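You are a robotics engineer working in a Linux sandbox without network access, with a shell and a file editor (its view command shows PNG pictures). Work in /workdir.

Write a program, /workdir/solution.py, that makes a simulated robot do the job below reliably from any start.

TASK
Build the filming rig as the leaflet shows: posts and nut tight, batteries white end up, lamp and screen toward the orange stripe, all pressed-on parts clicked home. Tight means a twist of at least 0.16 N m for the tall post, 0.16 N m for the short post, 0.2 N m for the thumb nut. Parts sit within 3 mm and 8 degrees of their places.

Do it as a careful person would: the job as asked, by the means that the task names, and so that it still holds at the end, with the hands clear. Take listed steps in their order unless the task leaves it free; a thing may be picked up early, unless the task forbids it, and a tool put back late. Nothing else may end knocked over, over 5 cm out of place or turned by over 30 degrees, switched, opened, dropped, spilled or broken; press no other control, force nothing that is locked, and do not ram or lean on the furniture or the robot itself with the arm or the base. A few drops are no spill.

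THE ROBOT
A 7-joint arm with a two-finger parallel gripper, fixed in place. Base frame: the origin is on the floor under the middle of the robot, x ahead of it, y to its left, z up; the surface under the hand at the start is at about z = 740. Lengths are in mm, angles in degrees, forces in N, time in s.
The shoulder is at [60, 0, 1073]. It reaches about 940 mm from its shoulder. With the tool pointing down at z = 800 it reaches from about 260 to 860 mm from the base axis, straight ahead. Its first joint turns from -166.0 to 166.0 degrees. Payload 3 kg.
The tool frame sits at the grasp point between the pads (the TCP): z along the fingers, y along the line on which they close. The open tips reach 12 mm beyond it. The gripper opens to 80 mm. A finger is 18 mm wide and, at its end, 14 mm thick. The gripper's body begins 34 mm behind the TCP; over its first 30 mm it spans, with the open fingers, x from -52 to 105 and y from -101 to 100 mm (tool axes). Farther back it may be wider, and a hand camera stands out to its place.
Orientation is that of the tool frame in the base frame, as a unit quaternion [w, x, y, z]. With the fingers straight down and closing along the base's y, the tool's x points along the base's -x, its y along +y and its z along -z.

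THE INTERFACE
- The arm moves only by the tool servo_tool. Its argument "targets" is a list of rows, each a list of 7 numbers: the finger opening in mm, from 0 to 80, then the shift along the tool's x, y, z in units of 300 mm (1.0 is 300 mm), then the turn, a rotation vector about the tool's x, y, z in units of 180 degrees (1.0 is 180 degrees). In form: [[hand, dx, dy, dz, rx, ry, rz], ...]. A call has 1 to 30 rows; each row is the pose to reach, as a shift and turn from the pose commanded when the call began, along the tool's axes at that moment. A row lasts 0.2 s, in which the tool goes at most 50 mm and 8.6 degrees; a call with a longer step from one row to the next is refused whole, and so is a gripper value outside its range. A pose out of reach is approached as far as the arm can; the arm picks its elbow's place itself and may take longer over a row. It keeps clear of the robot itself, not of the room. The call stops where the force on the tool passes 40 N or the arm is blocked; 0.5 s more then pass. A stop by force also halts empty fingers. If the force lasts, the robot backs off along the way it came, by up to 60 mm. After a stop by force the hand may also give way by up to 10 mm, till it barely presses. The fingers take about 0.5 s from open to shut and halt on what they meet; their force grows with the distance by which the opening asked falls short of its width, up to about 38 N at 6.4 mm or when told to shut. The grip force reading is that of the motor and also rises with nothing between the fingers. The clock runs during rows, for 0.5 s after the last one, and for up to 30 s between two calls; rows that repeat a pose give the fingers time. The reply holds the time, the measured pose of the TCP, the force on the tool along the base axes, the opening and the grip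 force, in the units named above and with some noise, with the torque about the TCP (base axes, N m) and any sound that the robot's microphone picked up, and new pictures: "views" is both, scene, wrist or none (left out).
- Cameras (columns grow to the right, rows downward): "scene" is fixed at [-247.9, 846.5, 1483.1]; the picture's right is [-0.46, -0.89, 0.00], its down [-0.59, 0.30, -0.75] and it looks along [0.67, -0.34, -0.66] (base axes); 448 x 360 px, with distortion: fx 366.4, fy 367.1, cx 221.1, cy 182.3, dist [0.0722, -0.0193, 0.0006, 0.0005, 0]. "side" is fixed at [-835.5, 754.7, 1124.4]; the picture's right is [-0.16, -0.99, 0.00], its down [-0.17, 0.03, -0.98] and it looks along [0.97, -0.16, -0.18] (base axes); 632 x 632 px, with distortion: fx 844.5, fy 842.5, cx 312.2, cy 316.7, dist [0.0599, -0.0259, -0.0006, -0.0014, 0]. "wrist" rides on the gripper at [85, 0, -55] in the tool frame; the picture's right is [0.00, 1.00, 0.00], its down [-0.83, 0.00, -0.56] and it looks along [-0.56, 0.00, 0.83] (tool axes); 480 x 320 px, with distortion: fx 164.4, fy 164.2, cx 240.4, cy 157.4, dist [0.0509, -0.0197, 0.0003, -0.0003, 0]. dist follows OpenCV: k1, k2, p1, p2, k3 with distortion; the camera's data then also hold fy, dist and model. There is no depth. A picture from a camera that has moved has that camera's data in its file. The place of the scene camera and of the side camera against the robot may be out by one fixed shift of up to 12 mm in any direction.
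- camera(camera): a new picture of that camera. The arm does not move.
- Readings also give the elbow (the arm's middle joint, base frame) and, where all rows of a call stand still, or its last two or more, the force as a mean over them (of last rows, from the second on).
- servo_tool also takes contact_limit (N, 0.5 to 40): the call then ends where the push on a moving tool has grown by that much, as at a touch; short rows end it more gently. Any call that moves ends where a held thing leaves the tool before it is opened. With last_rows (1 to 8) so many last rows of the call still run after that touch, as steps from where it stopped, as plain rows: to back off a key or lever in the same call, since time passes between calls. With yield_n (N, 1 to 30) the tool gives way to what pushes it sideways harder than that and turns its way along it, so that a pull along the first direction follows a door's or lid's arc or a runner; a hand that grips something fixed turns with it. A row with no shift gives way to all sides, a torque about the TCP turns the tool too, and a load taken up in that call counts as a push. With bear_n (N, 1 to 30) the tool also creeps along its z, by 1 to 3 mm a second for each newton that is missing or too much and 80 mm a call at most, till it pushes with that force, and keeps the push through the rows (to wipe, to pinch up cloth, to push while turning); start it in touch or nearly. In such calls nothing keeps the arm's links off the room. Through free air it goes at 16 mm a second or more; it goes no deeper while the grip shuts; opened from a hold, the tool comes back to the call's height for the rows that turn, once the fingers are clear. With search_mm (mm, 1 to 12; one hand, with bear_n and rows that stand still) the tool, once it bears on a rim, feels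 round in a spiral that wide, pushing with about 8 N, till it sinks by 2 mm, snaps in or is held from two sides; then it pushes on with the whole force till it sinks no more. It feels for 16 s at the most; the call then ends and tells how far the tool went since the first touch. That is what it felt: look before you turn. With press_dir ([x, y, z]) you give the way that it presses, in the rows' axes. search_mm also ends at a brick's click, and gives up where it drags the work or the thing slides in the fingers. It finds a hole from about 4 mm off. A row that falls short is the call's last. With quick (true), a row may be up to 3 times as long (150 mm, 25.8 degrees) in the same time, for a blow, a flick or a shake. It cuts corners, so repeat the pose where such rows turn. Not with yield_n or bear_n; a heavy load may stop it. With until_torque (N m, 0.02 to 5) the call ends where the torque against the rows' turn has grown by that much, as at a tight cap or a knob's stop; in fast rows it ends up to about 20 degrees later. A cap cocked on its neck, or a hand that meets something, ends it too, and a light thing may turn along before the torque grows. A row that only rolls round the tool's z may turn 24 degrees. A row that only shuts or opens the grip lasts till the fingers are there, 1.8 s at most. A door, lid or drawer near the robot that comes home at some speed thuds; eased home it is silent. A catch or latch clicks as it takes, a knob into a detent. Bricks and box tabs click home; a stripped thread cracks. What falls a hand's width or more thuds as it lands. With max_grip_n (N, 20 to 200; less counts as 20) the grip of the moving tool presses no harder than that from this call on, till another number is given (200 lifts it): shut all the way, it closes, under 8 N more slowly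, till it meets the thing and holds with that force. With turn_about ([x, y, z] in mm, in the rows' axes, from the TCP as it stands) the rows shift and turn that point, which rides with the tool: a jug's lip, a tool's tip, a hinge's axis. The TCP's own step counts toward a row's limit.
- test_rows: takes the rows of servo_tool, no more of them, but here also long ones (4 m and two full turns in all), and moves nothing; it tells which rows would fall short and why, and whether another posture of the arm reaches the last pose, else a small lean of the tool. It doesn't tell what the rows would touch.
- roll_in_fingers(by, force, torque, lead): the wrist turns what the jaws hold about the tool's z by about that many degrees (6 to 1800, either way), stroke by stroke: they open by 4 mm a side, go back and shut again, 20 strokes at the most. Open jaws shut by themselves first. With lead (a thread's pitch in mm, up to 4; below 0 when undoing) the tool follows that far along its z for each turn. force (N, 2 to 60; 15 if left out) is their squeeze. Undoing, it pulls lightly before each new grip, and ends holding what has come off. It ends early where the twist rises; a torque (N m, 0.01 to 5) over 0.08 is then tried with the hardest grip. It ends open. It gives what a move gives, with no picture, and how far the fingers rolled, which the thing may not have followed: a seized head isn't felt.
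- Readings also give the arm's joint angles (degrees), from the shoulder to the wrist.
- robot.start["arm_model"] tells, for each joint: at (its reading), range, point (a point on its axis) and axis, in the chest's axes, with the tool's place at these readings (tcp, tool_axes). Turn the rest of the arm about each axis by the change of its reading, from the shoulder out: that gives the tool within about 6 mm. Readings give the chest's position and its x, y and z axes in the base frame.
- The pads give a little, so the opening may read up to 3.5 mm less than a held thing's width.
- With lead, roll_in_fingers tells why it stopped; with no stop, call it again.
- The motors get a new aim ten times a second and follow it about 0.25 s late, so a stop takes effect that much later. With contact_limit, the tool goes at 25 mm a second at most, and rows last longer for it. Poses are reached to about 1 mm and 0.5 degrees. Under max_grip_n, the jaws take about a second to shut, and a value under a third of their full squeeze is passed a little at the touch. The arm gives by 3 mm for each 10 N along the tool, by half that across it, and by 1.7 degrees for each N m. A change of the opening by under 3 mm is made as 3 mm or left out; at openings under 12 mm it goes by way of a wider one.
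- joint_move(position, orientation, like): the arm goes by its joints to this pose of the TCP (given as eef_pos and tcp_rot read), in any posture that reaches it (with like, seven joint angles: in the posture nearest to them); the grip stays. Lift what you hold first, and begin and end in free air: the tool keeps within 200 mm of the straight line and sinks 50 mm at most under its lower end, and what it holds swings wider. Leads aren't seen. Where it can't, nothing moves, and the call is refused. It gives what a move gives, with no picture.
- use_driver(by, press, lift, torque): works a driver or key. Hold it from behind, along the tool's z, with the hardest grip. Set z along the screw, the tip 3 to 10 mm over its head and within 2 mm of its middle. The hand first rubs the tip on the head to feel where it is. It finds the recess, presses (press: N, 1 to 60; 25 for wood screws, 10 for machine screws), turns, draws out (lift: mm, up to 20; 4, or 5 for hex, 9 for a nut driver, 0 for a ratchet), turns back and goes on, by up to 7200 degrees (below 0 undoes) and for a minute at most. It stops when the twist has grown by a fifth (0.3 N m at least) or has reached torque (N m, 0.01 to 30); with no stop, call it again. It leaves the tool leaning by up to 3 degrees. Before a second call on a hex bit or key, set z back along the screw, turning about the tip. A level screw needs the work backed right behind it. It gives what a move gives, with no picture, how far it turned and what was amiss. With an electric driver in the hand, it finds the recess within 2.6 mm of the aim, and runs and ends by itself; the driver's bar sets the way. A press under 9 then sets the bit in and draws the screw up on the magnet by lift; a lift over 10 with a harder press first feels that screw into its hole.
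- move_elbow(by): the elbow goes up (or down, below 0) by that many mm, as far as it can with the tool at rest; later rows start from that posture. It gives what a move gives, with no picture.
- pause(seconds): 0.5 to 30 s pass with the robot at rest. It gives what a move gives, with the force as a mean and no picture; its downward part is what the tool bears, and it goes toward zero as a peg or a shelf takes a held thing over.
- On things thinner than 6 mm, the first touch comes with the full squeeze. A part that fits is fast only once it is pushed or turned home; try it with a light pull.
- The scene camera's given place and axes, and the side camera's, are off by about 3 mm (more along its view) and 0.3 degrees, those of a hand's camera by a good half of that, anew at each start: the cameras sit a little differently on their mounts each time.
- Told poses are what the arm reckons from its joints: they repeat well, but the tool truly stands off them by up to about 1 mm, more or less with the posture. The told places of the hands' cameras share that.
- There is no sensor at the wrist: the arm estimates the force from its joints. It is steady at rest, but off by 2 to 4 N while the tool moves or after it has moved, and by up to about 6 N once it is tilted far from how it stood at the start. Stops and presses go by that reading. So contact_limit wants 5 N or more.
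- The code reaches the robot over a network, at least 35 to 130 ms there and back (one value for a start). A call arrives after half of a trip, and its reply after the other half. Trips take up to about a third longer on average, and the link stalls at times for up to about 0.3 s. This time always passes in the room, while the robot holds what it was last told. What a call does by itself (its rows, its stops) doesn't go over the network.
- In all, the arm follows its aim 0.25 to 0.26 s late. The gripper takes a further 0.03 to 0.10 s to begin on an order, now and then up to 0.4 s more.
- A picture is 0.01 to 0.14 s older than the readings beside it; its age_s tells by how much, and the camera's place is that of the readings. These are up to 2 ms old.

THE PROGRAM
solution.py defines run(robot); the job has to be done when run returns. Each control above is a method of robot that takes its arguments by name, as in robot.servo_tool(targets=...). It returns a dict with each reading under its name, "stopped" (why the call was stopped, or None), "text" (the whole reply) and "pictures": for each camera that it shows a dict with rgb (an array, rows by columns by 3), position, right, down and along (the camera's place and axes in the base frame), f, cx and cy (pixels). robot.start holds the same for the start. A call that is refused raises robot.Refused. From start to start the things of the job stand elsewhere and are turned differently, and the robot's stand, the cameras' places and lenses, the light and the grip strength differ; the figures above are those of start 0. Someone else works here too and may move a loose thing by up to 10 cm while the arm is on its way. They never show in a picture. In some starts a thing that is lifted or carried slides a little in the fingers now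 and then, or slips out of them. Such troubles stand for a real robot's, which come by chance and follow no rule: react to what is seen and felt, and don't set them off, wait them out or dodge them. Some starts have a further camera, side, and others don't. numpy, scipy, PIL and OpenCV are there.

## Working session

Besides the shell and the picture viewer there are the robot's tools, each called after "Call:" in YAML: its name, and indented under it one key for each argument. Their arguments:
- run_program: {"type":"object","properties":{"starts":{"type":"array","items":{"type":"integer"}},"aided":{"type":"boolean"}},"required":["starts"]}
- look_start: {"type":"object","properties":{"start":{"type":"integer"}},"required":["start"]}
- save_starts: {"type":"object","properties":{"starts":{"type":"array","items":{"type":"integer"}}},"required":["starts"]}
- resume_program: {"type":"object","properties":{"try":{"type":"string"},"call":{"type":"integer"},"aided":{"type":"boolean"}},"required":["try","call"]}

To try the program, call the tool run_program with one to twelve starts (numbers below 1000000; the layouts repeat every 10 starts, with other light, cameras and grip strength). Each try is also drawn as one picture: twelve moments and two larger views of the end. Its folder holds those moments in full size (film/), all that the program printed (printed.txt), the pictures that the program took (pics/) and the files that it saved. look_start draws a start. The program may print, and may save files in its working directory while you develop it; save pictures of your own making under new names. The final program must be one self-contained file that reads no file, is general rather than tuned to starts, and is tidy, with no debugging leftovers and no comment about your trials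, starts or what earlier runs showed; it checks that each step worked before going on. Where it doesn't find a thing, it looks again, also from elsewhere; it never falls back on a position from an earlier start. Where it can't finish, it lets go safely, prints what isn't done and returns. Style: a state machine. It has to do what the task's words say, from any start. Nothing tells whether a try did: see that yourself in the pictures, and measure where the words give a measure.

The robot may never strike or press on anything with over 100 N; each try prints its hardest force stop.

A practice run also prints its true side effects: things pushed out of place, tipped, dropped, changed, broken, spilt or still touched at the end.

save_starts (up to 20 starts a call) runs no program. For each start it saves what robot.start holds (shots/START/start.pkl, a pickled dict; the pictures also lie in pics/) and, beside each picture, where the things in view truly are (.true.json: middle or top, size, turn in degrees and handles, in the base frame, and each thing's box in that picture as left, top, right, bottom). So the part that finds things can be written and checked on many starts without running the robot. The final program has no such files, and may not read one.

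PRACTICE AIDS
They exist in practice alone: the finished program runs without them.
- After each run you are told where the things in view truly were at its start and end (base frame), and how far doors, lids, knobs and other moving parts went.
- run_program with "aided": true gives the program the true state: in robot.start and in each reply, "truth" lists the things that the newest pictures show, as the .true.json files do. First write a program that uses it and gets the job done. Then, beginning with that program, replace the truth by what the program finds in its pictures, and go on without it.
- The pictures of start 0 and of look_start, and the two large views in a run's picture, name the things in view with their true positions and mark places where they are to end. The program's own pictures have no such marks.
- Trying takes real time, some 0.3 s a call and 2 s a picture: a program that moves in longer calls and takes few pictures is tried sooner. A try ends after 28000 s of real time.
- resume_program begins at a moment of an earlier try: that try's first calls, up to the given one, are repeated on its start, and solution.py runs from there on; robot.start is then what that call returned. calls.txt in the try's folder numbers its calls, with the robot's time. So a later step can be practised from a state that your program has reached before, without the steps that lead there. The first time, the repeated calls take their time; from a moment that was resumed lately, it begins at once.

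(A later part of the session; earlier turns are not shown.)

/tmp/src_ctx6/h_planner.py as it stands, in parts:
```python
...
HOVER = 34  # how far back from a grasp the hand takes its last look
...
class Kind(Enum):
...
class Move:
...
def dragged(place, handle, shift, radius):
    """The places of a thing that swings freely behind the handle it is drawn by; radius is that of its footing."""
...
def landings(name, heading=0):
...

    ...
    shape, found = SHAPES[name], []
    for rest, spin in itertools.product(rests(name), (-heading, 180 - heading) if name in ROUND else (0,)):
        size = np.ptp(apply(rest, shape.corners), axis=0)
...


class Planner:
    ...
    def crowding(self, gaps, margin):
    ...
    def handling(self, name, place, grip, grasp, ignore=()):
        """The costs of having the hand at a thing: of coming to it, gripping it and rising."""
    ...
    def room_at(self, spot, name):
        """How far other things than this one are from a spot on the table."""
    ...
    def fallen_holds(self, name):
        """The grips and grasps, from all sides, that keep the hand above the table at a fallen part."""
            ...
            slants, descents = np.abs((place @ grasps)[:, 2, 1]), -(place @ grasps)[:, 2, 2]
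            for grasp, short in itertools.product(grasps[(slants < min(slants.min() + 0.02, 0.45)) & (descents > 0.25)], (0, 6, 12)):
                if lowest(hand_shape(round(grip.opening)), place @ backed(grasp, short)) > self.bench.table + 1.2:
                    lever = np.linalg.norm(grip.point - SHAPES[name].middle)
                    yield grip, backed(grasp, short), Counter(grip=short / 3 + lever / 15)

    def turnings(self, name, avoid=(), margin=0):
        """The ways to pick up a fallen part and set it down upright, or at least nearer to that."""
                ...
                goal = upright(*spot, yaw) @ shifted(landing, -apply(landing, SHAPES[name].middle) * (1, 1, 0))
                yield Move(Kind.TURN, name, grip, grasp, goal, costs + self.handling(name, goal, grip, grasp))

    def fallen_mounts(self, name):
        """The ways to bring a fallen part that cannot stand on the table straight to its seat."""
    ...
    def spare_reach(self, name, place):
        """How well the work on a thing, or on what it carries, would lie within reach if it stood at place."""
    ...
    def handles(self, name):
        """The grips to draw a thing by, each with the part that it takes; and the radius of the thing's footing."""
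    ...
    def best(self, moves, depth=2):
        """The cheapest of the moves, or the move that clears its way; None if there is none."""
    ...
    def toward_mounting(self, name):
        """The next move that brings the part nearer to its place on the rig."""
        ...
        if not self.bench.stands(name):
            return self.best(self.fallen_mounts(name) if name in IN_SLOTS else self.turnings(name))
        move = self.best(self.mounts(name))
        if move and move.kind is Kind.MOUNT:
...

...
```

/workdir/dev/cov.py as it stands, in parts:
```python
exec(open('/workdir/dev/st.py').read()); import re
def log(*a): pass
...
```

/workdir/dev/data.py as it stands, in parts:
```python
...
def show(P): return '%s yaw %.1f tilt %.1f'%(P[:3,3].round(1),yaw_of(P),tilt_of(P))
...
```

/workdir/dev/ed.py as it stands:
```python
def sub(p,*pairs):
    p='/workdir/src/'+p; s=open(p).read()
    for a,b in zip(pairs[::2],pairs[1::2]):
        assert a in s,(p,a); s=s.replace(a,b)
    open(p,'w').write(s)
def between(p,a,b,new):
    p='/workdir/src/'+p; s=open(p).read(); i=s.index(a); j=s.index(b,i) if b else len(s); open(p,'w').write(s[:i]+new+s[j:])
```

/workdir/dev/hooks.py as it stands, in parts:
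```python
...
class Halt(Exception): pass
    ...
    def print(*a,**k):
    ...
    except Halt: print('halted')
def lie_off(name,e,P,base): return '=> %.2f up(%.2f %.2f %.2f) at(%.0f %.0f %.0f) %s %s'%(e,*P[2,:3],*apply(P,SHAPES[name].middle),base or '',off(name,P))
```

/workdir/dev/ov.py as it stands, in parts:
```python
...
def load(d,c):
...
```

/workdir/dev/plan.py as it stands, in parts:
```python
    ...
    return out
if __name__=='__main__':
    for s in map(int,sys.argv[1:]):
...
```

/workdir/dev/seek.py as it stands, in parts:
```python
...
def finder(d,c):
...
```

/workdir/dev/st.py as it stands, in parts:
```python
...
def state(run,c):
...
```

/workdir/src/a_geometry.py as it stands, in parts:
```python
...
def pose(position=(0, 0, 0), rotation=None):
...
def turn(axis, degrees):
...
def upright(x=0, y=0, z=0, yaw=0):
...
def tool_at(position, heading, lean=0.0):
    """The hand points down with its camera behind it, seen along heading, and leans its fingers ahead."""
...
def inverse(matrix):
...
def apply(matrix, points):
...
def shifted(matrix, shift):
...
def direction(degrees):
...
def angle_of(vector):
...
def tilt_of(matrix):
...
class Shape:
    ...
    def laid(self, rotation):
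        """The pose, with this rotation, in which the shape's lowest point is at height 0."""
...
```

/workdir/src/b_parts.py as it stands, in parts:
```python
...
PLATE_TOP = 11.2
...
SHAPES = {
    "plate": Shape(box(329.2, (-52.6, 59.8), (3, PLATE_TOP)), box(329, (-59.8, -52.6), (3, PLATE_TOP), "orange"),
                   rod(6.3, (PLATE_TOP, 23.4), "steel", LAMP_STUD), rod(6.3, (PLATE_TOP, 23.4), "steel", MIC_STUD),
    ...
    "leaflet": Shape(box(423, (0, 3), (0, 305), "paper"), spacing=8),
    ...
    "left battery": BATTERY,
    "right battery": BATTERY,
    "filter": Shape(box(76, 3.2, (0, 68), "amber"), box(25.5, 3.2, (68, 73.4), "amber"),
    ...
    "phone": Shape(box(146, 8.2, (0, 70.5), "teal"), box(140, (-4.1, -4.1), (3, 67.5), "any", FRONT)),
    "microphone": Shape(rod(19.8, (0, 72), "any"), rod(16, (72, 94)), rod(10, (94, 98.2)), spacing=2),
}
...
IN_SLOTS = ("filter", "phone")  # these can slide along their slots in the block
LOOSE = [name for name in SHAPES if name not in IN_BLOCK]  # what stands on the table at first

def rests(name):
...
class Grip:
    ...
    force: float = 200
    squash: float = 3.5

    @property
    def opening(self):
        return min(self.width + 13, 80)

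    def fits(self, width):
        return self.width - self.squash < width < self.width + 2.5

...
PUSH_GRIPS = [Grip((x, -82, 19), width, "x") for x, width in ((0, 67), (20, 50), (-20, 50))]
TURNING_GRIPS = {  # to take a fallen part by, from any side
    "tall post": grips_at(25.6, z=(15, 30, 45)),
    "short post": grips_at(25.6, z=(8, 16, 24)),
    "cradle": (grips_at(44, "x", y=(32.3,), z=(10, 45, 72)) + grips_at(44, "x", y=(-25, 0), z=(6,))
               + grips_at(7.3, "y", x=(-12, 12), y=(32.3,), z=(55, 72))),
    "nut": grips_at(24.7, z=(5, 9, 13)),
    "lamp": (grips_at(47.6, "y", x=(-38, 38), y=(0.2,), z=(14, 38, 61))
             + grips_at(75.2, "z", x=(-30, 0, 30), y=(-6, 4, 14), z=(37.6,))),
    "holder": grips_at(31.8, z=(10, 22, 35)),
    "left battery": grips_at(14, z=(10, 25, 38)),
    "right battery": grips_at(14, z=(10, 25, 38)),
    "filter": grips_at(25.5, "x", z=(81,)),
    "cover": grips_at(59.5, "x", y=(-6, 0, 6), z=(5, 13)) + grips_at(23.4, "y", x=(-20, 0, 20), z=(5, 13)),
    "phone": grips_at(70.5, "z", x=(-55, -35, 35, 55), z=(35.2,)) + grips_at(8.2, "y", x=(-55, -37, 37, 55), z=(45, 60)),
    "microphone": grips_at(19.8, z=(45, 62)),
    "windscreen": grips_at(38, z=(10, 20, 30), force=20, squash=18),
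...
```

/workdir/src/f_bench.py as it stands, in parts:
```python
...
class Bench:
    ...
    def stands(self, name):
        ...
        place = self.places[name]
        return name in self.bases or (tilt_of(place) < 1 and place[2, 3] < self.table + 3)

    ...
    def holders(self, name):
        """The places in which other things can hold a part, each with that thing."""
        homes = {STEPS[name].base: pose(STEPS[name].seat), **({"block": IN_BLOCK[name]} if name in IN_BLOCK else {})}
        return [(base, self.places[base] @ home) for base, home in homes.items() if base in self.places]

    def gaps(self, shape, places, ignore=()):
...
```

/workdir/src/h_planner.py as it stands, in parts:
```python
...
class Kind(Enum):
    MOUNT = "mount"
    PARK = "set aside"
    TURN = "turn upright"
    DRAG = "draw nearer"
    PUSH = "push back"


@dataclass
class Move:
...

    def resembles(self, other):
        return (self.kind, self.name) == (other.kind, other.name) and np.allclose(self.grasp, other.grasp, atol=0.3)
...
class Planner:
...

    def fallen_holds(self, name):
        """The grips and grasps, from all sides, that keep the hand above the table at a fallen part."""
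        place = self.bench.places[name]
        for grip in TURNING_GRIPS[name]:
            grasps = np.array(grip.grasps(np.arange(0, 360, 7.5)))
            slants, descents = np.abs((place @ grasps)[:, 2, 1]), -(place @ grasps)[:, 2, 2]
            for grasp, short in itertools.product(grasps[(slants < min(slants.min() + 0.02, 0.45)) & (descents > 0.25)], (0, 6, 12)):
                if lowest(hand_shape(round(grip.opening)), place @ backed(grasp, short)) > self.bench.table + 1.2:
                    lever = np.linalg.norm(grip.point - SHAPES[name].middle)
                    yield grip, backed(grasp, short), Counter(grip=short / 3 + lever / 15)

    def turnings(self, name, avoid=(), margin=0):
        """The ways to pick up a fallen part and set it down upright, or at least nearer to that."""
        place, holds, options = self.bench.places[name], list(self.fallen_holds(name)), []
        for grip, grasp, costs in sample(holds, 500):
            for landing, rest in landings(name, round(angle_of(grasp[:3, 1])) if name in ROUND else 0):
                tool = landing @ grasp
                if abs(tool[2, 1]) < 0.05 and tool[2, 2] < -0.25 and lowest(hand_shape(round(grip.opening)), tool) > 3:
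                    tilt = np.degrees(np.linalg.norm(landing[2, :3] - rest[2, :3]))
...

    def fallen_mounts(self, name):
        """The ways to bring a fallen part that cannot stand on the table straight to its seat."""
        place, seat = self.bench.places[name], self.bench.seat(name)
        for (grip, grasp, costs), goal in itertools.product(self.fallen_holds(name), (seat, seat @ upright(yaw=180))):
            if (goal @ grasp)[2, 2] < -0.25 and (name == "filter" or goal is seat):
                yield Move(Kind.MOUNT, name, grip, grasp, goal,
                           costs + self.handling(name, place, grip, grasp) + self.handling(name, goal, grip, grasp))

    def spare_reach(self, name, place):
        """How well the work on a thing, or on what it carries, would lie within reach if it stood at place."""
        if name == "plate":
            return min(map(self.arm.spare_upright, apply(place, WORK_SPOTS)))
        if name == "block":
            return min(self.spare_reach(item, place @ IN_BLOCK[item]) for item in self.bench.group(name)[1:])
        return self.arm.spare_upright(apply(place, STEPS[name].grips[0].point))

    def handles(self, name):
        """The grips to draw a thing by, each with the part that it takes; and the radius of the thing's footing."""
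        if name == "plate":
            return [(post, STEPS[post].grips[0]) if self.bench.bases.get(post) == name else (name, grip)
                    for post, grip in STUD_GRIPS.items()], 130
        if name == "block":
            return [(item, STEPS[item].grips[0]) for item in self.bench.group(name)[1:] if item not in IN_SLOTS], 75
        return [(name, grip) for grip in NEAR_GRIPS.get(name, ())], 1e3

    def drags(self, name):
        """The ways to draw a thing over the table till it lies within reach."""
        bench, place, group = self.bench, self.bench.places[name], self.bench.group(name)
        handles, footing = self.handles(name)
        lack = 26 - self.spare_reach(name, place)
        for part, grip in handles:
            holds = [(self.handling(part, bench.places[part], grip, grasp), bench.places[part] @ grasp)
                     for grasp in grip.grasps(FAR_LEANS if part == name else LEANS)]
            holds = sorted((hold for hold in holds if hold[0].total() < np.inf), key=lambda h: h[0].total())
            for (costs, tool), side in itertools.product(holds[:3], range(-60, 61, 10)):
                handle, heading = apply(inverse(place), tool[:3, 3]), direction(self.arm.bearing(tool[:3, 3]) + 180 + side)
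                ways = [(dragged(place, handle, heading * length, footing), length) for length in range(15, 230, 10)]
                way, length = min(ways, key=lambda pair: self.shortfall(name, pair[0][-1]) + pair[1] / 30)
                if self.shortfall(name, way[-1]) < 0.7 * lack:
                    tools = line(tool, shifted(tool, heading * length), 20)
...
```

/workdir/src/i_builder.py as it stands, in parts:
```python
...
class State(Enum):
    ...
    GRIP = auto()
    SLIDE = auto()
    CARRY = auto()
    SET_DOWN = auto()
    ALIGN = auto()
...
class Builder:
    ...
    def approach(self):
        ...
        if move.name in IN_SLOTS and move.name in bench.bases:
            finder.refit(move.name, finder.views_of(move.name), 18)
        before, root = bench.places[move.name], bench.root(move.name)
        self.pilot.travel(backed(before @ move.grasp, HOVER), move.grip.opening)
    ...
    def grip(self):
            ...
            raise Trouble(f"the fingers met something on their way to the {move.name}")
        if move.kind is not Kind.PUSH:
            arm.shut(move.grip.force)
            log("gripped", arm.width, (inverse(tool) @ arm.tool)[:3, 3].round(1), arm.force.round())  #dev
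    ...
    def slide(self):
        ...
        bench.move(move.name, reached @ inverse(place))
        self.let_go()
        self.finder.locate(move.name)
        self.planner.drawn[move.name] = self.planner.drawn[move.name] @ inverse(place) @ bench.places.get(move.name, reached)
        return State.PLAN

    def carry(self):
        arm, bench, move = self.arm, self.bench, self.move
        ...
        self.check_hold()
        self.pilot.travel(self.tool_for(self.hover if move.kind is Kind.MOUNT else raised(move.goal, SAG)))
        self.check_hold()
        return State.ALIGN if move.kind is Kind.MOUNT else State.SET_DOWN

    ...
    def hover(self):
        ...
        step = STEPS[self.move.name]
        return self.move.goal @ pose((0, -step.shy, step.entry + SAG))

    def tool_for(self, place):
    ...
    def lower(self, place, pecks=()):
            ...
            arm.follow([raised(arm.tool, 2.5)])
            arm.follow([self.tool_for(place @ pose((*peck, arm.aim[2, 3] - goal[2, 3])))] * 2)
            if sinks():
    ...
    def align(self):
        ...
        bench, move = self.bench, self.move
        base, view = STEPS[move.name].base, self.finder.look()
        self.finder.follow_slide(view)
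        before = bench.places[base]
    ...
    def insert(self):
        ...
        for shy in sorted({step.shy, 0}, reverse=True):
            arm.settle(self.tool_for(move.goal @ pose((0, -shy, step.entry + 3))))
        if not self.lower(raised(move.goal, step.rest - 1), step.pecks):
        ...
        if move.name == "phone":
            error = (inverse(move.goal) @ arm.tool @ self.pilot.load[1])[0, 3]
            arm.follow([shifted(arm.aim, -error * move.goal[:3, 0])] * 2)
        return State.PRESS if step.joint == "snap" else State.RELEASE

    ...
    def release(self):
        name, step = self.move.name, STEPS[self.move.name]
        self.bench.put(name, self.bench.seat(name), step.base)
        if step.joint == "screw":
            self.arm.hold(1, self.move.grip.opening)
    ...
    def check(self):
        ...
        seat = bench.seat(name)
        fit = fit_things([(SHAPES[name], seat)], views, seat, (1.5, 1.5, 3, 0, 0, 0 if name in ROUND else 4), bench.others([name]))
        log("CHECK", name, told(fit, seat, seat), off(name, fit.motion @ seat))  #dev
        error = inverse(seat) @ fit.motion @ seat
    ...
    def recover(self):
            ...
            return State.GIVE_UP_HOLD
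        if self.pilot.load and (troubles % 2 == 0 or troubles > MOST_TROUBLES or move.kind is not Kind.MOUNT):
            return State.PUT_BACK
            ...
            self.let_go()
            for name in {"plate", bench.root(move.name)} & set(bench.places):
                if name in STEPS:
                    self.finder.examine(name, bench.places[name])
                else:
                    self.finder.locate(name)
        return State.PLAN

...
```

```bash
cd /workdir; export OMP_NUM_THREADS=1 OPENBLAS_NUM_THREADS=1; cat > /tmp/e7.py <<'EOF'
exec(open('/workdir/dev/ed.py').read())
sub('i_builder.py','''            finder.refit(move.name, finder.views_of(move.name), 18)
''','''            views = finder.views_of(move.name)
            if finder.refit(bench.root(move.name), views, 2):
                finder.refit(move.name, views, 18)
''',
'''        fit = fit_things([(SHAPES[name], seat)], views, seat, (1.5, 1.5, 3, 0, 0, 0 if name in ROUND else 4), bench.others([name]))
''','''        starts = [(x, 0, 0, 0, 0, 0) for x in ((0, -7, 7, -14, 14) if name == "phone" else (0,))]
        fit = best_fit([(SHAPES[name], seat)], views, seat, (1.5, 1.5, 3, 0, 0, 0 if name in ROUND else 4),
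                       bench.others([name]), starts, (5, 3, 2, 1.5))
''')
EOF
python3 /tmp/e7.py; cat > dev/mc.py <<'EOF'
# Monte Carlo of the planner on dropped parts, from real snapshots: python3 dev/mc.py N seed [names...]
exec(open('/workdir/dev/st.py').read()); import multiprocessing as mp
def log(*a): pass
def settle(n,G,z):
    r=max(rests(n),key=lambda r:-abs(r[2,2]-G[2,2]) if n in ROUND else r[2,:3]@G[2,:3])
    if n in ROUND: R=np.eye(3) if r[2,2]>.9 else turn(X,180) if r[2,2]<-.9 else turn(Z,angle_of(G[:3,2])+90)@turn(X,90)
    else: R=Rotation.align_vectors([Z],[G[:3,:3]@r[2,:3]])[0].as_matrix()@G[:3,:3]
    return shifted(SHAPES[n].laid(R),(*G[:2,3],z))
def make(case):
    f,seed=case; rng=np.random.default_rng(seed); run=f.split('/')[1]; S=pickle.load(open(f,'rb')); n=S['move']['name']; arm,b,pl,pi,F=state(run,S['call'])
    o=b.places[n][:3,3].copy(); g=S['move']['goal'][:3,3]; b.forget(n); RS=rests(n)
    for k in range(500):
        rest=RS[rng.integers(n in IN_SLOTS or n=='microphone' or 'battery' in n,len(RS))]; p=o+(g-o)*rng.uniform(0,1)**2*.9+rng.normal(0,35,3)
        for z in (0,PLATE_TOP+.1,23.9):
            P=upright(0,0,b.table+z,rng.uniform(0,360))@rest; P=shifted(P,(p-apply(P,SHAPES[n].middle))*(1,1,0)); m=apply(P,SHAPES[n].middle)
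            if abs(b.surface(m[None])[0,2]-b.table-z)<1 and b.is_open(m[None])[0] and min(b.gaps(SHAPES[n],[P]).values())>-.2: b.put(n,P); return n,arm,b,pl,z
def work(case):
    n,arm,b,pl,z=make(case); out=[]; t=time.time(); P=b.places[n]; head='%s %s up%s z%.0f r%.0f'%(case,n,P[2,:3].round().astype(int),z,arm.radius(P[:3,3])); near={k:round(float(v)) for k,v in b.gaps(SHAPES[n],[P]).items() if v<20}
    for k in range(9):
        m=pl.toward_mounting(n) or pl.toward_mounting(n)
        if not m: return n,0,head+' %s %s'%(near,out),time.time()-t
        P=b.places[m.name]; out.append(m.kind.name[0]+('' if m.name==n else ':'+m.name[:5]))
        if m.kind is Kind.MOUNT: return n,1,head+str(out),time.time()-t
        if m.kind is Kind.DRAG: b.move(m.name,dragged(P,m.grasp[:3,3],m.goal[:3,3]-P[:3,3],pl.handles(m.name)[1])[-1]@inverse(P))
        elif m.kind is Kind.TURN: b.put(m.name,settle(m.name,m.goal,b.table))
        else: b.put(m.name,m.goal,getattr(m,'base',None))
    return n,0,head+' loop %s'%out,time.time()-t
if __name__=='__main__':
    fs={}
    for f in sorted(glob.glob('runs/040*/s*_CARRY.pkl')+glob.glob('runs/039_start6[014789]/s*_CARRY.pkl')):
        m=pickle.load(open(f,'rb'))['move']
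        if m['kind']=='MOUNT': fs.setdefault(m['name'],[]).append(f)
    rng=np.random.default_rng(int(sys.argv[2])); C=[(fs[n][rng.integers(len(fs[n]))],int(rng.integers(1e4))) for n in sys.argv[3:] or [n for n in STEPS if n not in('phone','right battery')] for k in range(int(sys.argv[1]))]
    R=[]
    for r in mp.get_context('fork').Pool(2).imap(work,C):
        R.append(r)
        if not r[1]: print(r[2].replace('runs/','').replace('_CARRY.pkl',''),flush=True)
    print({n:'%d/%d %.0fs'%(sum(r[1] for r in R if r[0]==n),sum(r[0]==n for r in R),np.mean([r[3] for r in R if r[0]==n])) for n in dict.fromkeys(r[0] for r in R)})
EOF
timeout 575 python3 dev/mc.py 14 1 2>&1 | cut -c1-230
```

```text
('040_start70/s0051', 7884) tall post up[ 0  0 -1] z0 r885 {'lamp': 17, 'tall post': 0} []
('039_start69/s0166', 6234) cradle up[1 0 0] z0 r857 {'cradle': 0} []
('039_start69/s0166', 395) cradle up[ 0 -1  0] z0 r799 {'cradle': 0} []
('040_start76/s0453', 8312) left battery up[0 1 0] z11 r785 {'plate': 0, 'cradle': 9, 'left battery': 0} []
('040_start74/s0402', 8254) left battery up[0 1 0] z11 r751 {'plate': 0, 'cradle': 9, 'left battery': 0} []
('039_start60/s0403', 7252) filter up[0 1 0] z24 r655 {'plate': 17, 'block': 0, 'filter': 0} []
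('040_start71/s0454', 6538) filter up[ 0 -1  0] z11 r675 {'plate': 0, 'short post': 5, 'filter': 0} []
('039_start64/s0490', 4312) filter up[ 0 -1  0] z11 r703 {'plate': 0, 'block': 10, 'short post': 2, 'filter': 0} []
('040_start76/s0497', 8673) filter up[0 1 0] z11 r853 {'plate': 0, 'short post': 4, 'filter': 0} []
('039_start68/s0432', 6321) filter up[ 0 -1  0] z24 r729 {'block': 0, 'microphone': 0, 'phone': 2, 'filter': 0} []
('039_start61/s0423', 8102) filter up[ 0 -1  0] z24 r699 {'plate': 15, 'block': 0, 'filter': 0} []
('039_start67/s0360', 3417) filter up[ 0 -1  0] z24 r640 {'block': 0, 'filter': 0} []
('040_start78/s0440', 5436) filter up[ 0 -1  0] z11 r671 {'plate': 0, 'cradle': 5, 'nut': 20, 'filter': 0} []
('040_start76/s0497', 1962) filter up[0 1 0] z24 r704 {'block': 0, 'filter': 0} []
('039_start61/s0423', 2432) filter up[ 0 -1  0] z24 r658 {'block': 0, 'filter': 0} []
('039_start64/s0490', 2568) filter up[0 1 0] z11 r722 {'plate': 0, 'short post': 10, 'filter': 0} []
('039_start68/s0432', 731) filter up[0 1 0] z24 r650 {'block': 0, 'microphone': 9, 'filter': 0} []
('040_start76/s0522', 2578) cover up[1 0 0] z11 r721 {'plate': 0, 'lamp': 20, 'cover': 0} []
('040_start70/s0424', 6649) cover up[ 0 -1  0] z11 r716 {'plate': 0, 'tall post': 8, 'cover': 0} []
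('040_start76/s0575', 5766) microphone up[ 0  0 -1] z11 r780 {'plate': 0, 'short post': 7, 'holder': 4, 'microphone': 0} []
('039_start60/s0528', 6252) clamp up[0 0 1] z11 r724 {'plate': 0, 'cradle': 9, 'nut': 19, 'phone': 10, 'clamp': 0} []
{'tall post': '13/14 5s', 'short post': '14/14 5s', 'cradle': '12/14 1s', 'nut': '14/14 7s', 'lamp': '14/14 2s', 'holder': '14/14 5s', 'left battery': '12/14 6s', 'filter': '2/14 1s', 'cover': '12/14 2s', 'microphone': '13/14 6s',
```

```bash
cd /workdir; export OMP_NUM_THREADS=1 OPENBLAS_NUM_THREADS=1; cat > /tmp/e8.py <<'EOF'
exec(open('/workdir/dev/ed.py').read())
sub('b_parts.py',
'"short post": grips_at(25.6, z=(8, 16, 24)),','"short post": grips_at(25.6, z=(8, 16, 24)) + grips_at(47.8, "z", z=(23.9,)),',
'''z=(55, 72))),''','''z=(55, 72))
               + grips_at(12.2, "z", x=(-14, 14), y=(-26,), z=(6.1,))),''',
'"nut": grips_at(24.7, z=(5, 9, 13)),','"nut": grips_at(24.7, z=(5, 9, 13)) + grips_at(18.2, "z", z=(9.1,)),',
'"holder": grips_at(31.8, z=(10, 22, 35)),','"holder": grips_at(31.8, z=(10, 22, 35)) + grips_at(45.1, "z", z=(22.5,)),',
'battery": grips_at(14, z=(10, 25, 38)),','battery": grips_at(14, z=(5, 15, 25, 35, 44)) + grips_at(49, "z", z=(24.5,)),',
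'"cover": grips_at(59.5, "x", y=(-6, 0, 6), z=(5, 13)) + grips_at(23.4, "y", x=(-20, 0, 20), z=(5, 13)),',
'''"cover": (grips_at(59.5, "x", y=(-6, 0, 6), z=(5, 13)) + grips_at(23.4, "y", x=(-20, 0, 20), z=(5, 13))
              + grips_at(19, "z", x=(-22, 22), z=(9.5,))),''',
'"microphone": grips_at(19.8, z=(45, 62)),','"microphone": grips_at(19.8, z=(15, 45, 62)) + grips_at(16, z=(85,)),',
)
sub('h_planner.py',
'''    for rest, spin in itertools.product(rests(name), (-heading, 180 - heading) if name in ROUND else (0,)):''',
'''    spins = (-heading, 180 - heading) if name in ROUND else (0,)
    for rest, spin in itertools.product(rests(name)[name in IN_SLOTS:], spins):''',
'''                yield Move(Kind.TURN, name, grip, grasp, goal, costs + self.handling(name, goal, grip, grasp))
''','''                askew = 20 * (1 + goal[:3, 2] @ direction(self.arm.bearing(spot))) * (name == "filter")
                yield Move(Kind.TURN, name, grip, grasp, goal,
                           costs + self.handling(name, goal, grip, grasp) + Counter(askew=askew))
''',
'''            return self.best(self.fallen_mounts(name) if name in IN_SLOTS else self.turnings(name))
''','''            return name in IN_SLOTS and self.best(self.fallen_mounts(name)) or self.best(self.turnings(name))
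''',
'(0, 6, 12)):','(0, 3, 6, 9, 12)):',
'''                    yield grip, backed(grasp, short), Counter(grip=short / 3 + lever / 15)
''','''                    yield grip, backed(grasp, short), Counter(grip=short / 3 + lever / 15)
''')
EOF
python3 /tmp/e8.py; timeout 575 python3 dev/mc.py 20 2 filter cradle "left battery" cover microphone 2>&1 | cut -c1-200
```

```text
('040_start75/s0407', 2616) filter up[0 1 0] z24 r708 {'block': 0, 'microphone': 6, 'phone': 5, 'filter': 0} []
('039_start61/s0423', 2984) filter up[0 1 0] z11 r638 {'plate': 0, 'clamp': 19, 'cradle': 16, 'filter': 0} []
('039_start69/s0427', 8142) filter up[ 0 -1  0] z24 r706 {'block': 0, 'microphone': 7, 'filter': 0} []
('040_start70/s0398', 919) filter up[0 1 0] z11 r631 {'plate': 0, 'cradle': 1, 'nut': 12, 'filter': 0} []
('039_start68/s0432', 6001) filter up[ 0 -1  0] z24 r699 {'block': 0, 'microphone': 16, 'filter': 0} []
('040_start75/s0407', 7285) filter up[0 1 0] z24 r678 {'block': 0, 'phone': 1, 'filter': 0} []
('039_start64/s0490', 6574) filter up[0 1 0] z24 r649 {'block': 0, 'filter': 0} []
('040_start73/s0396', 6692) filter up[ 0 -1  0] z11 r695 {'plate': 0, 'tall post': 16, 'cradle': 19, 'filter': 0} []
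('039_start67/s0360', 6331) filter up[0 1 0] z24 r677 {'block': 0, 'microphone': 12, 'filter': 0} []
('040_start78/s0440', 9674) filter up[0 1 0] z11 r692 {'plate': 0, 'short post': 14, 'cradle': 1, 'nut': 14, 'filter': 0} []
('039_start69/s0427', 3916) filter up[0 1 0] z11 r686 {'plate': 0, 'tall post': 5, 'filter': 0} []
('039_start60/s0403', 1872) filter up[ 0 -1  0] z24 r689 {'plate': 13, 'block': 0, 'phone': 0, 'filter': 0} []
('040_start70/s0147', 4065) cradle up[ 0 -1  0] z0 r870 {'lamp': 15, 'cradle': 0} []
('040_start72/s0403', 4564) left battery up[0 1 0] z11 r804 {'plate': 0, 'tall post': 10, 'left battery': 0} []
('039_start64/s0517', 1126) cover up[0 1 0] z0 r791 {'plate': 14, 'cover': 0} []
('040_start78/s0463', 5550) cover up[0 0 1] z11 r762 {'plate': 0, 'tall post': 15, 'cover': 0} []
('040_start75/s0482', 574) microphone up[0 1 0] z0 r800 {'plate': 6, 'block': 0, 'microphone': 0} []
('040_start78/s0516', 2098) microphone up[0 1 0] z0 r800 {'plate': 3, 'block': 7, 'microphone': 0} []
{'filter': '8/20 2s', 'cradle': '19/20 1s', 'left battery': '19/20 5s', 'cover': '18/20 4s', 'microphone': '18/20 5s'}
```

```bash
cd /workdir; export OMP_NUM_THREADS=1 OPENBLAS_NUM_THREADS=1; cat > /tmp/e9.py <<'EOF'
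exec(open('/workdir/dev/ed.py').read())
sub('b_parts.py',
'''    squash: float = 3.5

    @property
    def opening(self):
        return min(self.width + 13, 80)
''','''    squash: float = 3.5
    clearance: float = 13

    @property
    def opening(self):
        return min(self.width + self.clearance, 80)
''',
'''    "phone": grips_at(70.5, "z", x=(-55, -35, 35, 55), z=(35.2,)) + grips_at(8.2, "y", x=(-55, -37, 37, 55), z=(45, 60)),''',
'''    "phone": grips_at(70.5, "z", x=(-52, 0, 52), z=(35.2,)) + grips_at(8.2, "y", x=(-58, 58), z=(14, 56)),''',
'''TURNING_GRIPS = {''','''FINGERTIPS = Grip((0, 0, 0), 0, clearance=0)
TURNING_GRIPS = {''',
'''LOOSE = [''','''PHONE_TURNS = [pose(35.25 * Z, turn(Y, roll)) @ pose(-35.25 * Z) for roll in (0, 180, 90, -90)]
PHONE_ON_END = [upright(z=37.75, yaw=yaw) @ turned for yaw in (0, 180) for turned in PHONE_TURNS[2:]]
LOOSE = [''')
sub('f_bench.py',
'''        return name in self.bases or (tilt_of(place) < 1 and place[2, 3] < self.table + 3)''',
'''        return tilt_of(place) < 45 if name in self.bases else tilt_of(place) < 1 and place[2, 3] < self.table + 3''',
'''        homes = {STEPS[name].base: pose(STEPS[name].seat), **({"block": IN_BLOCK[name]} if name in IN_BLOCK else {})}
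        return [(base, self.places[base] @ home) for base, home in homes.items() if base in self.places]
''','''        ways = [np.eye(4), *PHONE_ON_END] if name == "phone" else [np.eye(4)]
        homes = [(STEPS[name].base, pose(STEPS[name].seat) @ way) for way in ways]
        homes += [("block", IN_BLOCK[name])] if name in IN_BLOCK else []
        return [(base, self.places[base] @ home) for base, home in homes if base in self.places]
''')
sub('h_planner.py',
'''    PARK = "set aside"
''','''    PROP = "stand on end in its base"
    PARK = "set aside"
''','''    PUSH = "push back"
''','''    PUSH = "push back"
    NUDGE = "draw into the open"
''','''    def resembles(self, other):''','''    @property
    def inserts(self):
        return self.kind in (Kind.MOUNT, Kind.PROP)

    def resembles(self, other):''',
'lowest(hand_shape(round(grip.opening)), tool) > 3:','lowest(hand_shape(round(grip.opening)), tool) > 2:',
'''                askew = 20 * (1 + goal[:3, 2] @ direction(self.arm.bearing(spot))) * (name == "filter")
''','''                x, _, z = direction(self.arm.bearing(spot)) @ goal[:3, :3]
                askew = 20 * {"filter": 1 + z, "phone": 1 - abs(x)}.get(name, 0)
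''',
'''            return name in IN_SLOTS and self.best(self.fallen_mounts(name)) or self.best(self.turnings(name))
''','''            return (name in IN_SLOTS and self.best(self.fallen_mounts(name))
                    or self.best(self.turnings(name)) or self.best(self.nudges(name)))
''')
between('h_planner.py','    def fallen_holds(self, name):','    def turnings(','''    def fallen_holds(self, name):
        """The grips and grasps, from all sides, that keep the hand above what a fallen part lies on."""
        place = self.bench.places[name]
        floor = max((apply(place, SHAPES[name].cloud)[:, 2]).min(), self.bench.table) + 2.4
        for grip in TURNING_GRIPS[name]:
            grasps = np.array(grip.grasps(np.arange(0, 360, 7.5)))
            slants, descents = np.abs((place @ grasps)[:, 2, 1]), -(place @ grasps)[:, 2, 2]
            usable = (slants < min(slants.min() + 0.02, 0.45)) & (descents > 0.25)
            for grasp, descent in zip(grasps[usable], descents[usable]):
                least = max(floor - lowest(hand_shape(round(grip.opening)), place @ grasp), 0) / descent
                for short in [short for short in (least, least + 5) if short < 12]:
                    lever = np.linalg.norm(grip.point - SHAPES[name].middle)
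                    yield grip, backed(grasp, short), Counter(grip=short / 3 + lever / 15)

''')
between('h_planner.py','    def fallen_mounts(self, name):','    def spare_reach(','''    def fallen_mounts(self, name):
        """The ways to bring a fallen part that cannot stand on the table straight to its seat.

        A phone that is held by its edges is first stood on end there, where its faces are free.
        """
        place, seat = self.bench.places[name], self.bench.seat(name)
        for grip, grasp, costs in self.fallen_holds(name):
            kind = Kind.PROP if grip.across == "z" else Kind.MOUNT
            ways = PHONE_ON_END if kind is Kind.PROP else PHONE_TURNS[:2] if name == "phone" else (upright(), upright(yaw=180))
            for goal in [seat @ way for way in ways if (way @ grasp)[2, 2] < -0.4]:
                yield Move(kind, name, grip, grasp, goal, costs + Counter(turns=35 * (kind is Kind.PROP))
                           + self.handling(name, place, grip, grasp) + self.handling(name, goal, grip, grasp))

    def nudges(self, name):
        """The ways to draw a part that cannot be gripped into the open, with the shut fingers pressed on it."""
        bench, place, shape = self.bench, self.bench.places[name], SHAPES[name]
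        top, holds = bench.surface(apply(place, shape.middles[:1]))[0], []
        for roll, lean in itertools.product(range(-90, 181, 15), (0, 20, -20, 40, -40, 55, -55)):
            tool = tool_at(top, self.arm.bearing(top) + roll, lean)
            corners = apply(tool, hand_shape(0).corners)
            grasp = inverse(place) @ shifted(tool, top + 5 * Z - corners[corners[:, 2] < corners[:, 2].min() + 0.1].mean(0))
            holds.append((self.handling(name, place, FINGERTIPS, grasp), grasp))
        holds = sorted((hold for hold in holds if hold[0].total() < np.inf), key=lambda hold: hold[0].total())[:8]

        def cramp(spot):
            return max(self.arm.radius(spot) - 650, 0) / 2 + max(90 - self.room_at((*spot[:2], bench.table), name), 0)

        for side, length in itertools.product(range(0, 360, 20), (30, 60, 90)):
            shift = direction(side) * length
            way = line(place, shifted(place, shift), 10)
            rubs = min(bench.gaps(shape, [raised(at, 3) for at in way], [name]).values())
            rolls = np.linalg.norm(np.cross(place[:3, 2], direction(side))) * (name in ROUND)
            if cramp(top + shift) < cramp(top) - 10 and rubs > -1:
                for costs, grasp in holds:
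                    gaps = bench.hand_gaps([at @ grasp for at in way], 0, [name])
                    yield Move(Kind.NUDGE, name, FINGERTIPS, grasp, way[-1], costs + self.crowding(gaps, 3)
                               + Counter(cramp=cramp(top + shift), way=length / 10, rolls=20 * rolls))

''')
sub('i_builder.py',
'''    SLIDE = auto()
''','''    SLIDE = auto()
    NUDGE = auto()
''',
'''        if move.kind is not Kind.PUSH:
''','''        if move.kind is Kind.NUDGE:
            return State.NUDGE
        if move.kind is not Kind.PUSH:
''',
'''    def carry(self):''','''    def nudge(self):
        """Presses the fingertips on a part, draws it along, and looks how it has come to lie."""
        arm, move = self.arm, self.move
        shift = (move.goal - self.bench.places[move.name])[:3, 3]
        arm.creep(raised(arm.aim, -11), 1.5)
        arm.follow(line(arm.aim, raised(shifted(arm.aim, shift), -1.5), 4), contact_limit=14)
        self.rise(HOVER)
        self.finder.examine(move.name, move.goal)
        return State.PLAN

    def carry(self):''',
'''self.hover if move.kind is Kind.MOUNT else''','self.hover if move.inserts else',
'State.ALIGN if move.kind is Kind.MOUNT else','State.ALIGN if move.inserts else',
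'''        return self.move.goal @ pose((0, -step.shy, step.entry + SAG))
''','''        return self.beside(self.move.goal, 0, -step.shy, step.entry + SAG)

    def beside(self, place, *shift):
        """The place, shifted along the plate's axes."""
        return shifted(place, self.bench.places["plate"][:3, :3] @ shift)
''',
'self.tool_for(place @ pose((*peck, arm.aim[2, 3] - goal[2, 3])))','self.tool_for(self.beside(place, *peck, arm.aim[2, 3] - goal[2, 3]))',
'self.tool_for(move.goal @ pose((0, -shy, step.entry + 3)))','self.tool_for(self.beside(move.goal, 0, -shy, step.entry + 3))',
'''            error = (inverse(move.goal) @ arm.tool @ self.pilot.load[1])[0, 3]
            arm.follow([shifted(arm.aim, -error * move.goal[:3, 0])] * 2)
''','''            error = (self.tool_for(move.goal) - arm.tool)[:3, 3] @ self.bench.places["plate"][:3, 0]
            arm.follow([self.beside(arm.aim, error, 0, 0)] * 2)
''',
'''        self.bench.put(name, self.bench.seat(name), step.base)
''','''        self.bench.put(name, self.bench.seat(name) if self.move.kind is Kind.MOUNT else self.move.goal, step.base)
''',
'''        self.let_go()
        return State.CHECK

    def screw(self):''','''        self.let_go()
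        return State.CHECK if self.move.kind is Kind.MOUNT else State.PLAN

    def screw(self):''',
'or move.kind is not Kind.MOUNT):','or not move.inserts):',
'''            for name in {"plate", bench.root(move.name)} & set(bench.places):
                if name in STEPS:
                    self.finder.examine(name, bench.places[name])
                else:
                    self.finder.locate(name)
''','''            for name in {"plate", bench.root(move.name)} & set(bench.places) - set(STEPS):
                self.finder.locate(name)
            if move.name in set(STEPS) & set(bench.places):
                self.finder.examine(move.name, bench.places[move.name])
''')
s=open('/workdir/dev/mc.py').read()
s=s.replace("        else: b.put(m.name,m.goal,getattr(m,'base',None))","        elif m.kind is Kind.NUDGE:\n            b.forget(n); c=apply(m.goal,SHAPES[n].middle); b.put(n,settle(n,m.goal,b.surface(c[None])[0,2]))\n        else: b.put(m.name,m.goal,'cradle' if m.kind is Kind.PROP else None)").replace("if not r[1]: print(","if not r[1] or os.environ.get('V'): print(")
open('/workdir/dev/mc.py','w').write(s)
EOF
python3 /tmp/e9.py; V=1 timeout 575 python3 dev/mc.py 14 2 filter phone 2>&1 | cut -c1-200
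```

```text
('040_start75/s0407', 2616) filter up[0 1 0] z24 r708 {'block': 0, 'microphone': 6, 'phone': 5, 'filter': 0} ['N']
('039_start61/s0423', 2984) filter up[0 1 0] z11 r638['N', 'T', 'M']
('039_start69/s0427', 8142) filter up[ 0 -1  0] z24 r706['N', 'N', 'M']
('040_start70/s0398', 919) filter up[0 1 0] z11 r631['N', 'N', 'M']
('039_start68/s0432', 6001) filter up[ 0 -1  0] z24 r699['N', 'T', 'M']
('040_start75/s0407', 7285) filter up[0 1 0] z24 r678 {'block': 0, 'phone': 1, 'filter': 0} ['N']
('040_start78/s0440', 1879) filter up[ 0 -1  0] z24 r692['T', 'M']
('040_start76/s0497', 551) filter up[ 0 -1  0] z11 r761['M']
('040_start71/s0454', 2749) filter up[ 0 -1  0] z24 r751['M']
('039_start64/s0490', 6574) filter up[0 1 0] z24 r649['N', 'T', 'M']
('039_start68/s0432', 5622) filter up[0 1 0] z24 r705['N', 'M']
('039_start67/s0360', 1500) filter up[0 1 0] z11 r696['M']
('040_start74/s0442', 4326) filter up[0 1 0] z24 r728['M']
('040_start73/s0396', 6692) filter up[ 0 -1  0] z11 r695 {'plate': 0, 'tall post': 16, 'cradle': 19, 'filter': 0} []
('040_start78/s0491', 4227) phone up[ 0 -1  0] z24 r702 loop ['T', 'T', 'T', 'T', 'T', 'T', 'T', 'T', 'T']
('039_start64/s0546', 6331) phone up[0 1 0] z24 r717 loop ['T', 'T', 'T', 'T', 'T', 'T', 'T', 'T', 'T']
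('040_start78/s0491', 9674) phone up[0 1 0] z24 r731 loop ['T', 'T', 'T', 'T', 'T', 'T', 'T', 'T', 'T']
('040_start76/s0551', 6830) phone up[ 0 -1  0] z24 r730 loop ['T', 'T', 'T', 'T', 'T', 'T', 'T', 'T', 'T']
('039_start68/s0486', 3916) phone up[ 0 -1  0] z24 r808 loop ['T', 'T', 'T', 'T', 'T', 'T', 'T', 'T', 'T']
('039_start60/s0455', 1872) phone up[ 0 -1  0] z24 r744 loop ['T', 'T', 'T', 'T', 'T', 'T', 'T', 'T', 'T']
('039_start68/s0486', 3459) phone up[ 0 -1  0] z24 r685 loop ['T', 'T', 'T', 'T', 'T', 'T', 'T', 'T', 'T']
('040_start72/s0493', 5110) phone up[ 0 -1  0] z24 r810 loop ['T', 'T', 'T', 'T', 'T', 'T', 'T', 'T', 'T']
('040_start74/s0492', 8912) phone up[ 0 -1  0] z24 r751 loop ['T', 'T', 'T', 'T', 'T', 'T', 'T', 'T', 'T']
('040_start76/s0551', 7755) phone up[0 1 0] z24 r818 loop ['T', 'T', 'T', 'T', 'T', 'T', 'T', 'T', 'T']
('040_start78/s0491', 3181) phone up[ 0 -1  0] z24 r778 loop ['T', 'T', 'T', 'T', 'T', 'T', 'T', 'T', 'T']
('040_start76/s0551', 9242) phone up[0 1 0] z24 r768 loop ['T', 'T', 'T', 'T', 'T', 'T', 'T', 'T', 'T']
('039_start64/s0546', 4709) phone up[0 1 0] z24 r770 loop ['T', 'T', 'T', 'T', 'T', 'T', 'T', 'T', 'T']
('040_start72/s0493', 6937) phone up[ 0 -1  0] z24 r792 loop ['T', 'T', 'T', 'T', 'T', 'T', 'T', 'T', 'T']
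{'filter': '11/14 3s', 'phone': '0/14 8s'}
```

```bash
cd /workdir; export OMP_NUM_THREADS=1 OPENBLAS_NUM_THREADS=1; cat > /tmp/t.py <<'EOF'
__name__='x'; exec(open('dev/mc.py').read())
n,arm,b,pl,z=make(('runs/040_start78/s0491_CARRY.pkl',4227))
m=pl.toward_mounting(n); b.put(n,settle(n,m.goal,b.table)); P=b.places[n]; print(m.grip,show(P),P[:3,0].round(2),arm.bearing(P[:3,3]),arm.radius(P[:3,3]))
for mv in list(pl.fallen_mounts(n)):
    if mv.grip.across=='z' and (P@mv.grasp)[2,2]>-.87 and arm.spare_reach(mv.goal@mv.grasp)>0: print(mv.grip.point,'%.0f %.0f'%(np.degrees(np.arccos(-(P@mv.grasp)[2,2])),np.degrees(np.arccos(-(mv.goal@mv.grasp)[2,2]))),costs(pl.handling(n,P,mv.grip,mv.grasp)),costs(pl.handling(n,mv.goal,mv.grip,mv.grasp)))
EOF
python3 /tmp/t.py | awk 'NR%4==1' | head -30 | cut -c1-200
```

```text
Grip(point=(0, 0, 35.2), width=70.5, across='z', force=200, squash=3.5, clearance=13) [590.7 136.1 744.5] yaw 180.0 tilt 90.0 [-1.  0.  0.] 14.389503105138399 547.6795157066296
```

```bash
cd /workdir; export OMP_NUM_THREADS=1 OPENBLAS_NUM_THREADS=1; cat > /tmp/t.py <<'EOF'
__name__='x'; exec(open('dev/mc.py').read())
n,arm,b,pl,z=make(('runs/040_start78/s0491_CARRY.pkl',4227))
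m=pl.toward_mounting(n); b.put(n,settle(n,m.goal,b.table)); P=b.places[n]
print([(g.point,round(np.degrees(np.arccos(-(P@gr)[2,2]))),round(float(c['grip']),1)) for g,gr,c in pl.fallen_holds(n)])
EOF
python3 /tmp/t.py | cut -c1-900
```

```text
[((-52, 0, 35.2), 0, 6.9), ((-52, 0, 35.2), 8, 7.3), ((-52, 0, 35.2), 8, 7.3), ((-52, 0, 35.2), 0, 6.9), ((-52, 0, 35.2), 8, 7.3), ((-52, 0, 35.2), 8, 7.3), ((0, 0, 35.2), 0, 3.4), ((0, 0, 35.2), 8, 3.8), ((0, 0, 35.2), 8, 3.8), ((0, 0, 35.2), 0, 3.4), ((0, 0, 35.2), 8, 3.8), ((0, 0, 35.2), 8, 3.8), ((52, 0, 35.2), 0, 6.9), ((52, 0, 35.2), 8, 7.3), ((52, 0, 35.2), 8, 7.3), ((52, 0, 35.2), 0, 6.9), ((52, 0, 35.2), 8, 7.3), ((52, 0, 35.2), 8, 7.3)]
```

```bash
cd /workdir; export OMP_NUM_THREADS=1 OPENBLAS_NUM_THREADS=1; cat > /tmp/e10.py <<'EOF'
exec(open('/workdir/dev/ed.py').read())
sub('b_parts.py','''    "phone": grips_at(70.5, "z", x=(-52, 0, 52), z=(35.2,)) + grips_at(8.2, "y", x=(-58, 58), z=(14, 56)),''',
'''    "phone": (grips_at(70.5, "z", x=(-30, -15, 0, 15, 30), y=(-4.1, 4.1), z=(35.2,))
              + grips_at(8.2, "y", x=(-58, 58), z=(14, 56))),''')
sub('h_planner.py','[short for short in (least, least + 5) if short < 12]','[short for short, limit in ((least, 12), (least + 5, 9)) if short < limit]',
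'lever = np.linalg.norm(grip.point - SHAPES[name].middle)','lever = np.linalg.norm(grip.point - SHAPES[name].middle)')
sub('i_builder.py','''        base, view = STEPS[move.name].base, self.finder.look()
''','''        if move.kind is Kind.PROP:
            return State.INSERT
        base, view = STEPS[move.name].base, self.finder.look()
''')
s=open('/workdir/dev/mc.py').read()
s=s.replace("out.append(m.kind.name[0]+('' if m.name==n else ':'+m.name[:5]))","L=lambda T:np.degrees(np.arccos(-T[2,2])); out.append(m.kind.name[:2]+('' if m.name==n else ':'+m.name[:5])+(' %d %.0f>%.0f'%(m.grip.point[0],L(P@m.grasp),L(m.goal@m.grasp)) if os.environ.get('V') else ''))")
open('/workdir/dev/mc.py','w').write(s)
EOF
python3 /tmp/e10.py; V=1 timeout 575 python3 dev/mc.py 12 2 phone 2>&1 | cut -c1-200
```

```text
('040_start75/s0456', 2616) phone up[0 1 0] z24 r783 loop ['TU -15 0>8', 'PR -30 37>52', 'PR -30 30>30', 'PR -30 30>30', 'PR -30 30>30', 'PR -30 30>30', 'PR -30 30>30', 'PR -30 30>30', 'PR -30 30>30']
('039_start61/s0513', 2984) phone up[0 1 0] z11 r764 loop ['TU 30 0>0', 'PR -30 38>52', 'PR -30 30>30', 'PR -30 30>30', 'PR -30 30>30', 'PR -30 30>30', 'PR -30 30>30', 'PR -30 30>30', 'PR -30 30>30']
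('039_start69/s0559', 8142) phone up[ 0 -1  0] z24 r752 loop ['PR -30 38>53', 'PR -30 30>30', 'PR -30 30>30', 'PR -30 30>30', 'PR -30 30>30', 'PR -30 30>30', 'PR -30 30>30', 'PR -30 30>30', 'PR -30 30
('039_start69/s0559', 919) phone up[ 0 -1  0] z24 r714 loop ['TU 0 8>0', 'PR -30 38>53', 'PR -30 30>30', 'PR -30 30>30', 'PR -30 30>30', 'PR -30 30>30', 'PR -30 30>30', 'PR -30 30>30', 'PR -30 30>30']
('039_start68/s0486', 6001) phone up[0 1 0] z24 r821 loop ['TU 0 0>0', 'PR -30 38>52', 'PR -30 30>30', 'PR -30 30>30', 'PR -30 30>30', 'PR -30 30>30', 'PR -30 30>30', 'PR -30 30>30', 'PR -30 30>30']
('040_start75/s0456', 7285) phone up[0 1 0] z24 r731 loop ['TU 0 0>8', 'PR 30 38>52', 'PR 30 30>30', 'PR 30 30>30', 'PR 30 30>30', 'PR 30 30>30', 'PR 30 30>30', 'PR 30 30>30', 'PR 30 30>30']
('040_start78/s0491', 1879) phone up[0 1 0] z24 r753 loop ['TU 15 0>8', 'PR 30 37>52', 'PR 30 30>30', 'PR 30 30>30', 'PR 30 30>30', 'PR 30 30>30', 'PR 30 30>30', 'PR 30 30>30', 'PR 30 30>30']
('040_start76/s0551', 551) phone up[0 1 0] z24 r759 loop ['TU 15 0>8', 'PR 30 37>53', 'PR 30 30>30', 'PR 30 30>30', 'PR 30 30>30', 'PR 30 30>30', 'PR 30 30>30', 'PR 30 30>30', 'PR 30 30>30']
('040_start72/s0493', 2749) phone up[ 0 -1  0] z24 r761 loop ['TU 0 15>7', 'PR 30 38>52', 'PR 30 30>30', 'PR 30 30>30', 'PR 30 30>30', 'PR 30 30>30', 'PR 30 30>30', 'PR 30 30>30', 'PR 30 30>30']
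('039_start64/s0546', 6574) phone up[0 1 0] z24 r713 loop ['TU 0 0>0', 'PR 30 38>52', 'PR 30 30>30', 'PR 30 30>30', 'PR 30 30>30', 'PR 30 30>30', 'PR 30 30>30', 'PR 30 30>30', 'PR 30 30>30']
('039_start67/s0410', 5622) phone up[0 1 0] z24 r780 loop ['PR 30 38>52', 'PR 30 38>38', 'PR 30 38>38', 'PR 30 38>38', 'PR 30 38>38', 'PR 30 38>38', 'PR 30 38>38', 'PR 30 38>38', 'PR 30 38>38']
('039_start67/s0410', 1500) phone up[ 0 -1  0] z24 r709 loop ['TU 0 0>8', 'PR 30 38>52', 'PR 30 38>38', 'PR 30 38>38', 'PR 30 38>38', 'PR 30 38>38', 'PR 30 38>38', 'PR 30 38>38', 'PR 30 38>38']
{'phone': '0/12 71s'}
```

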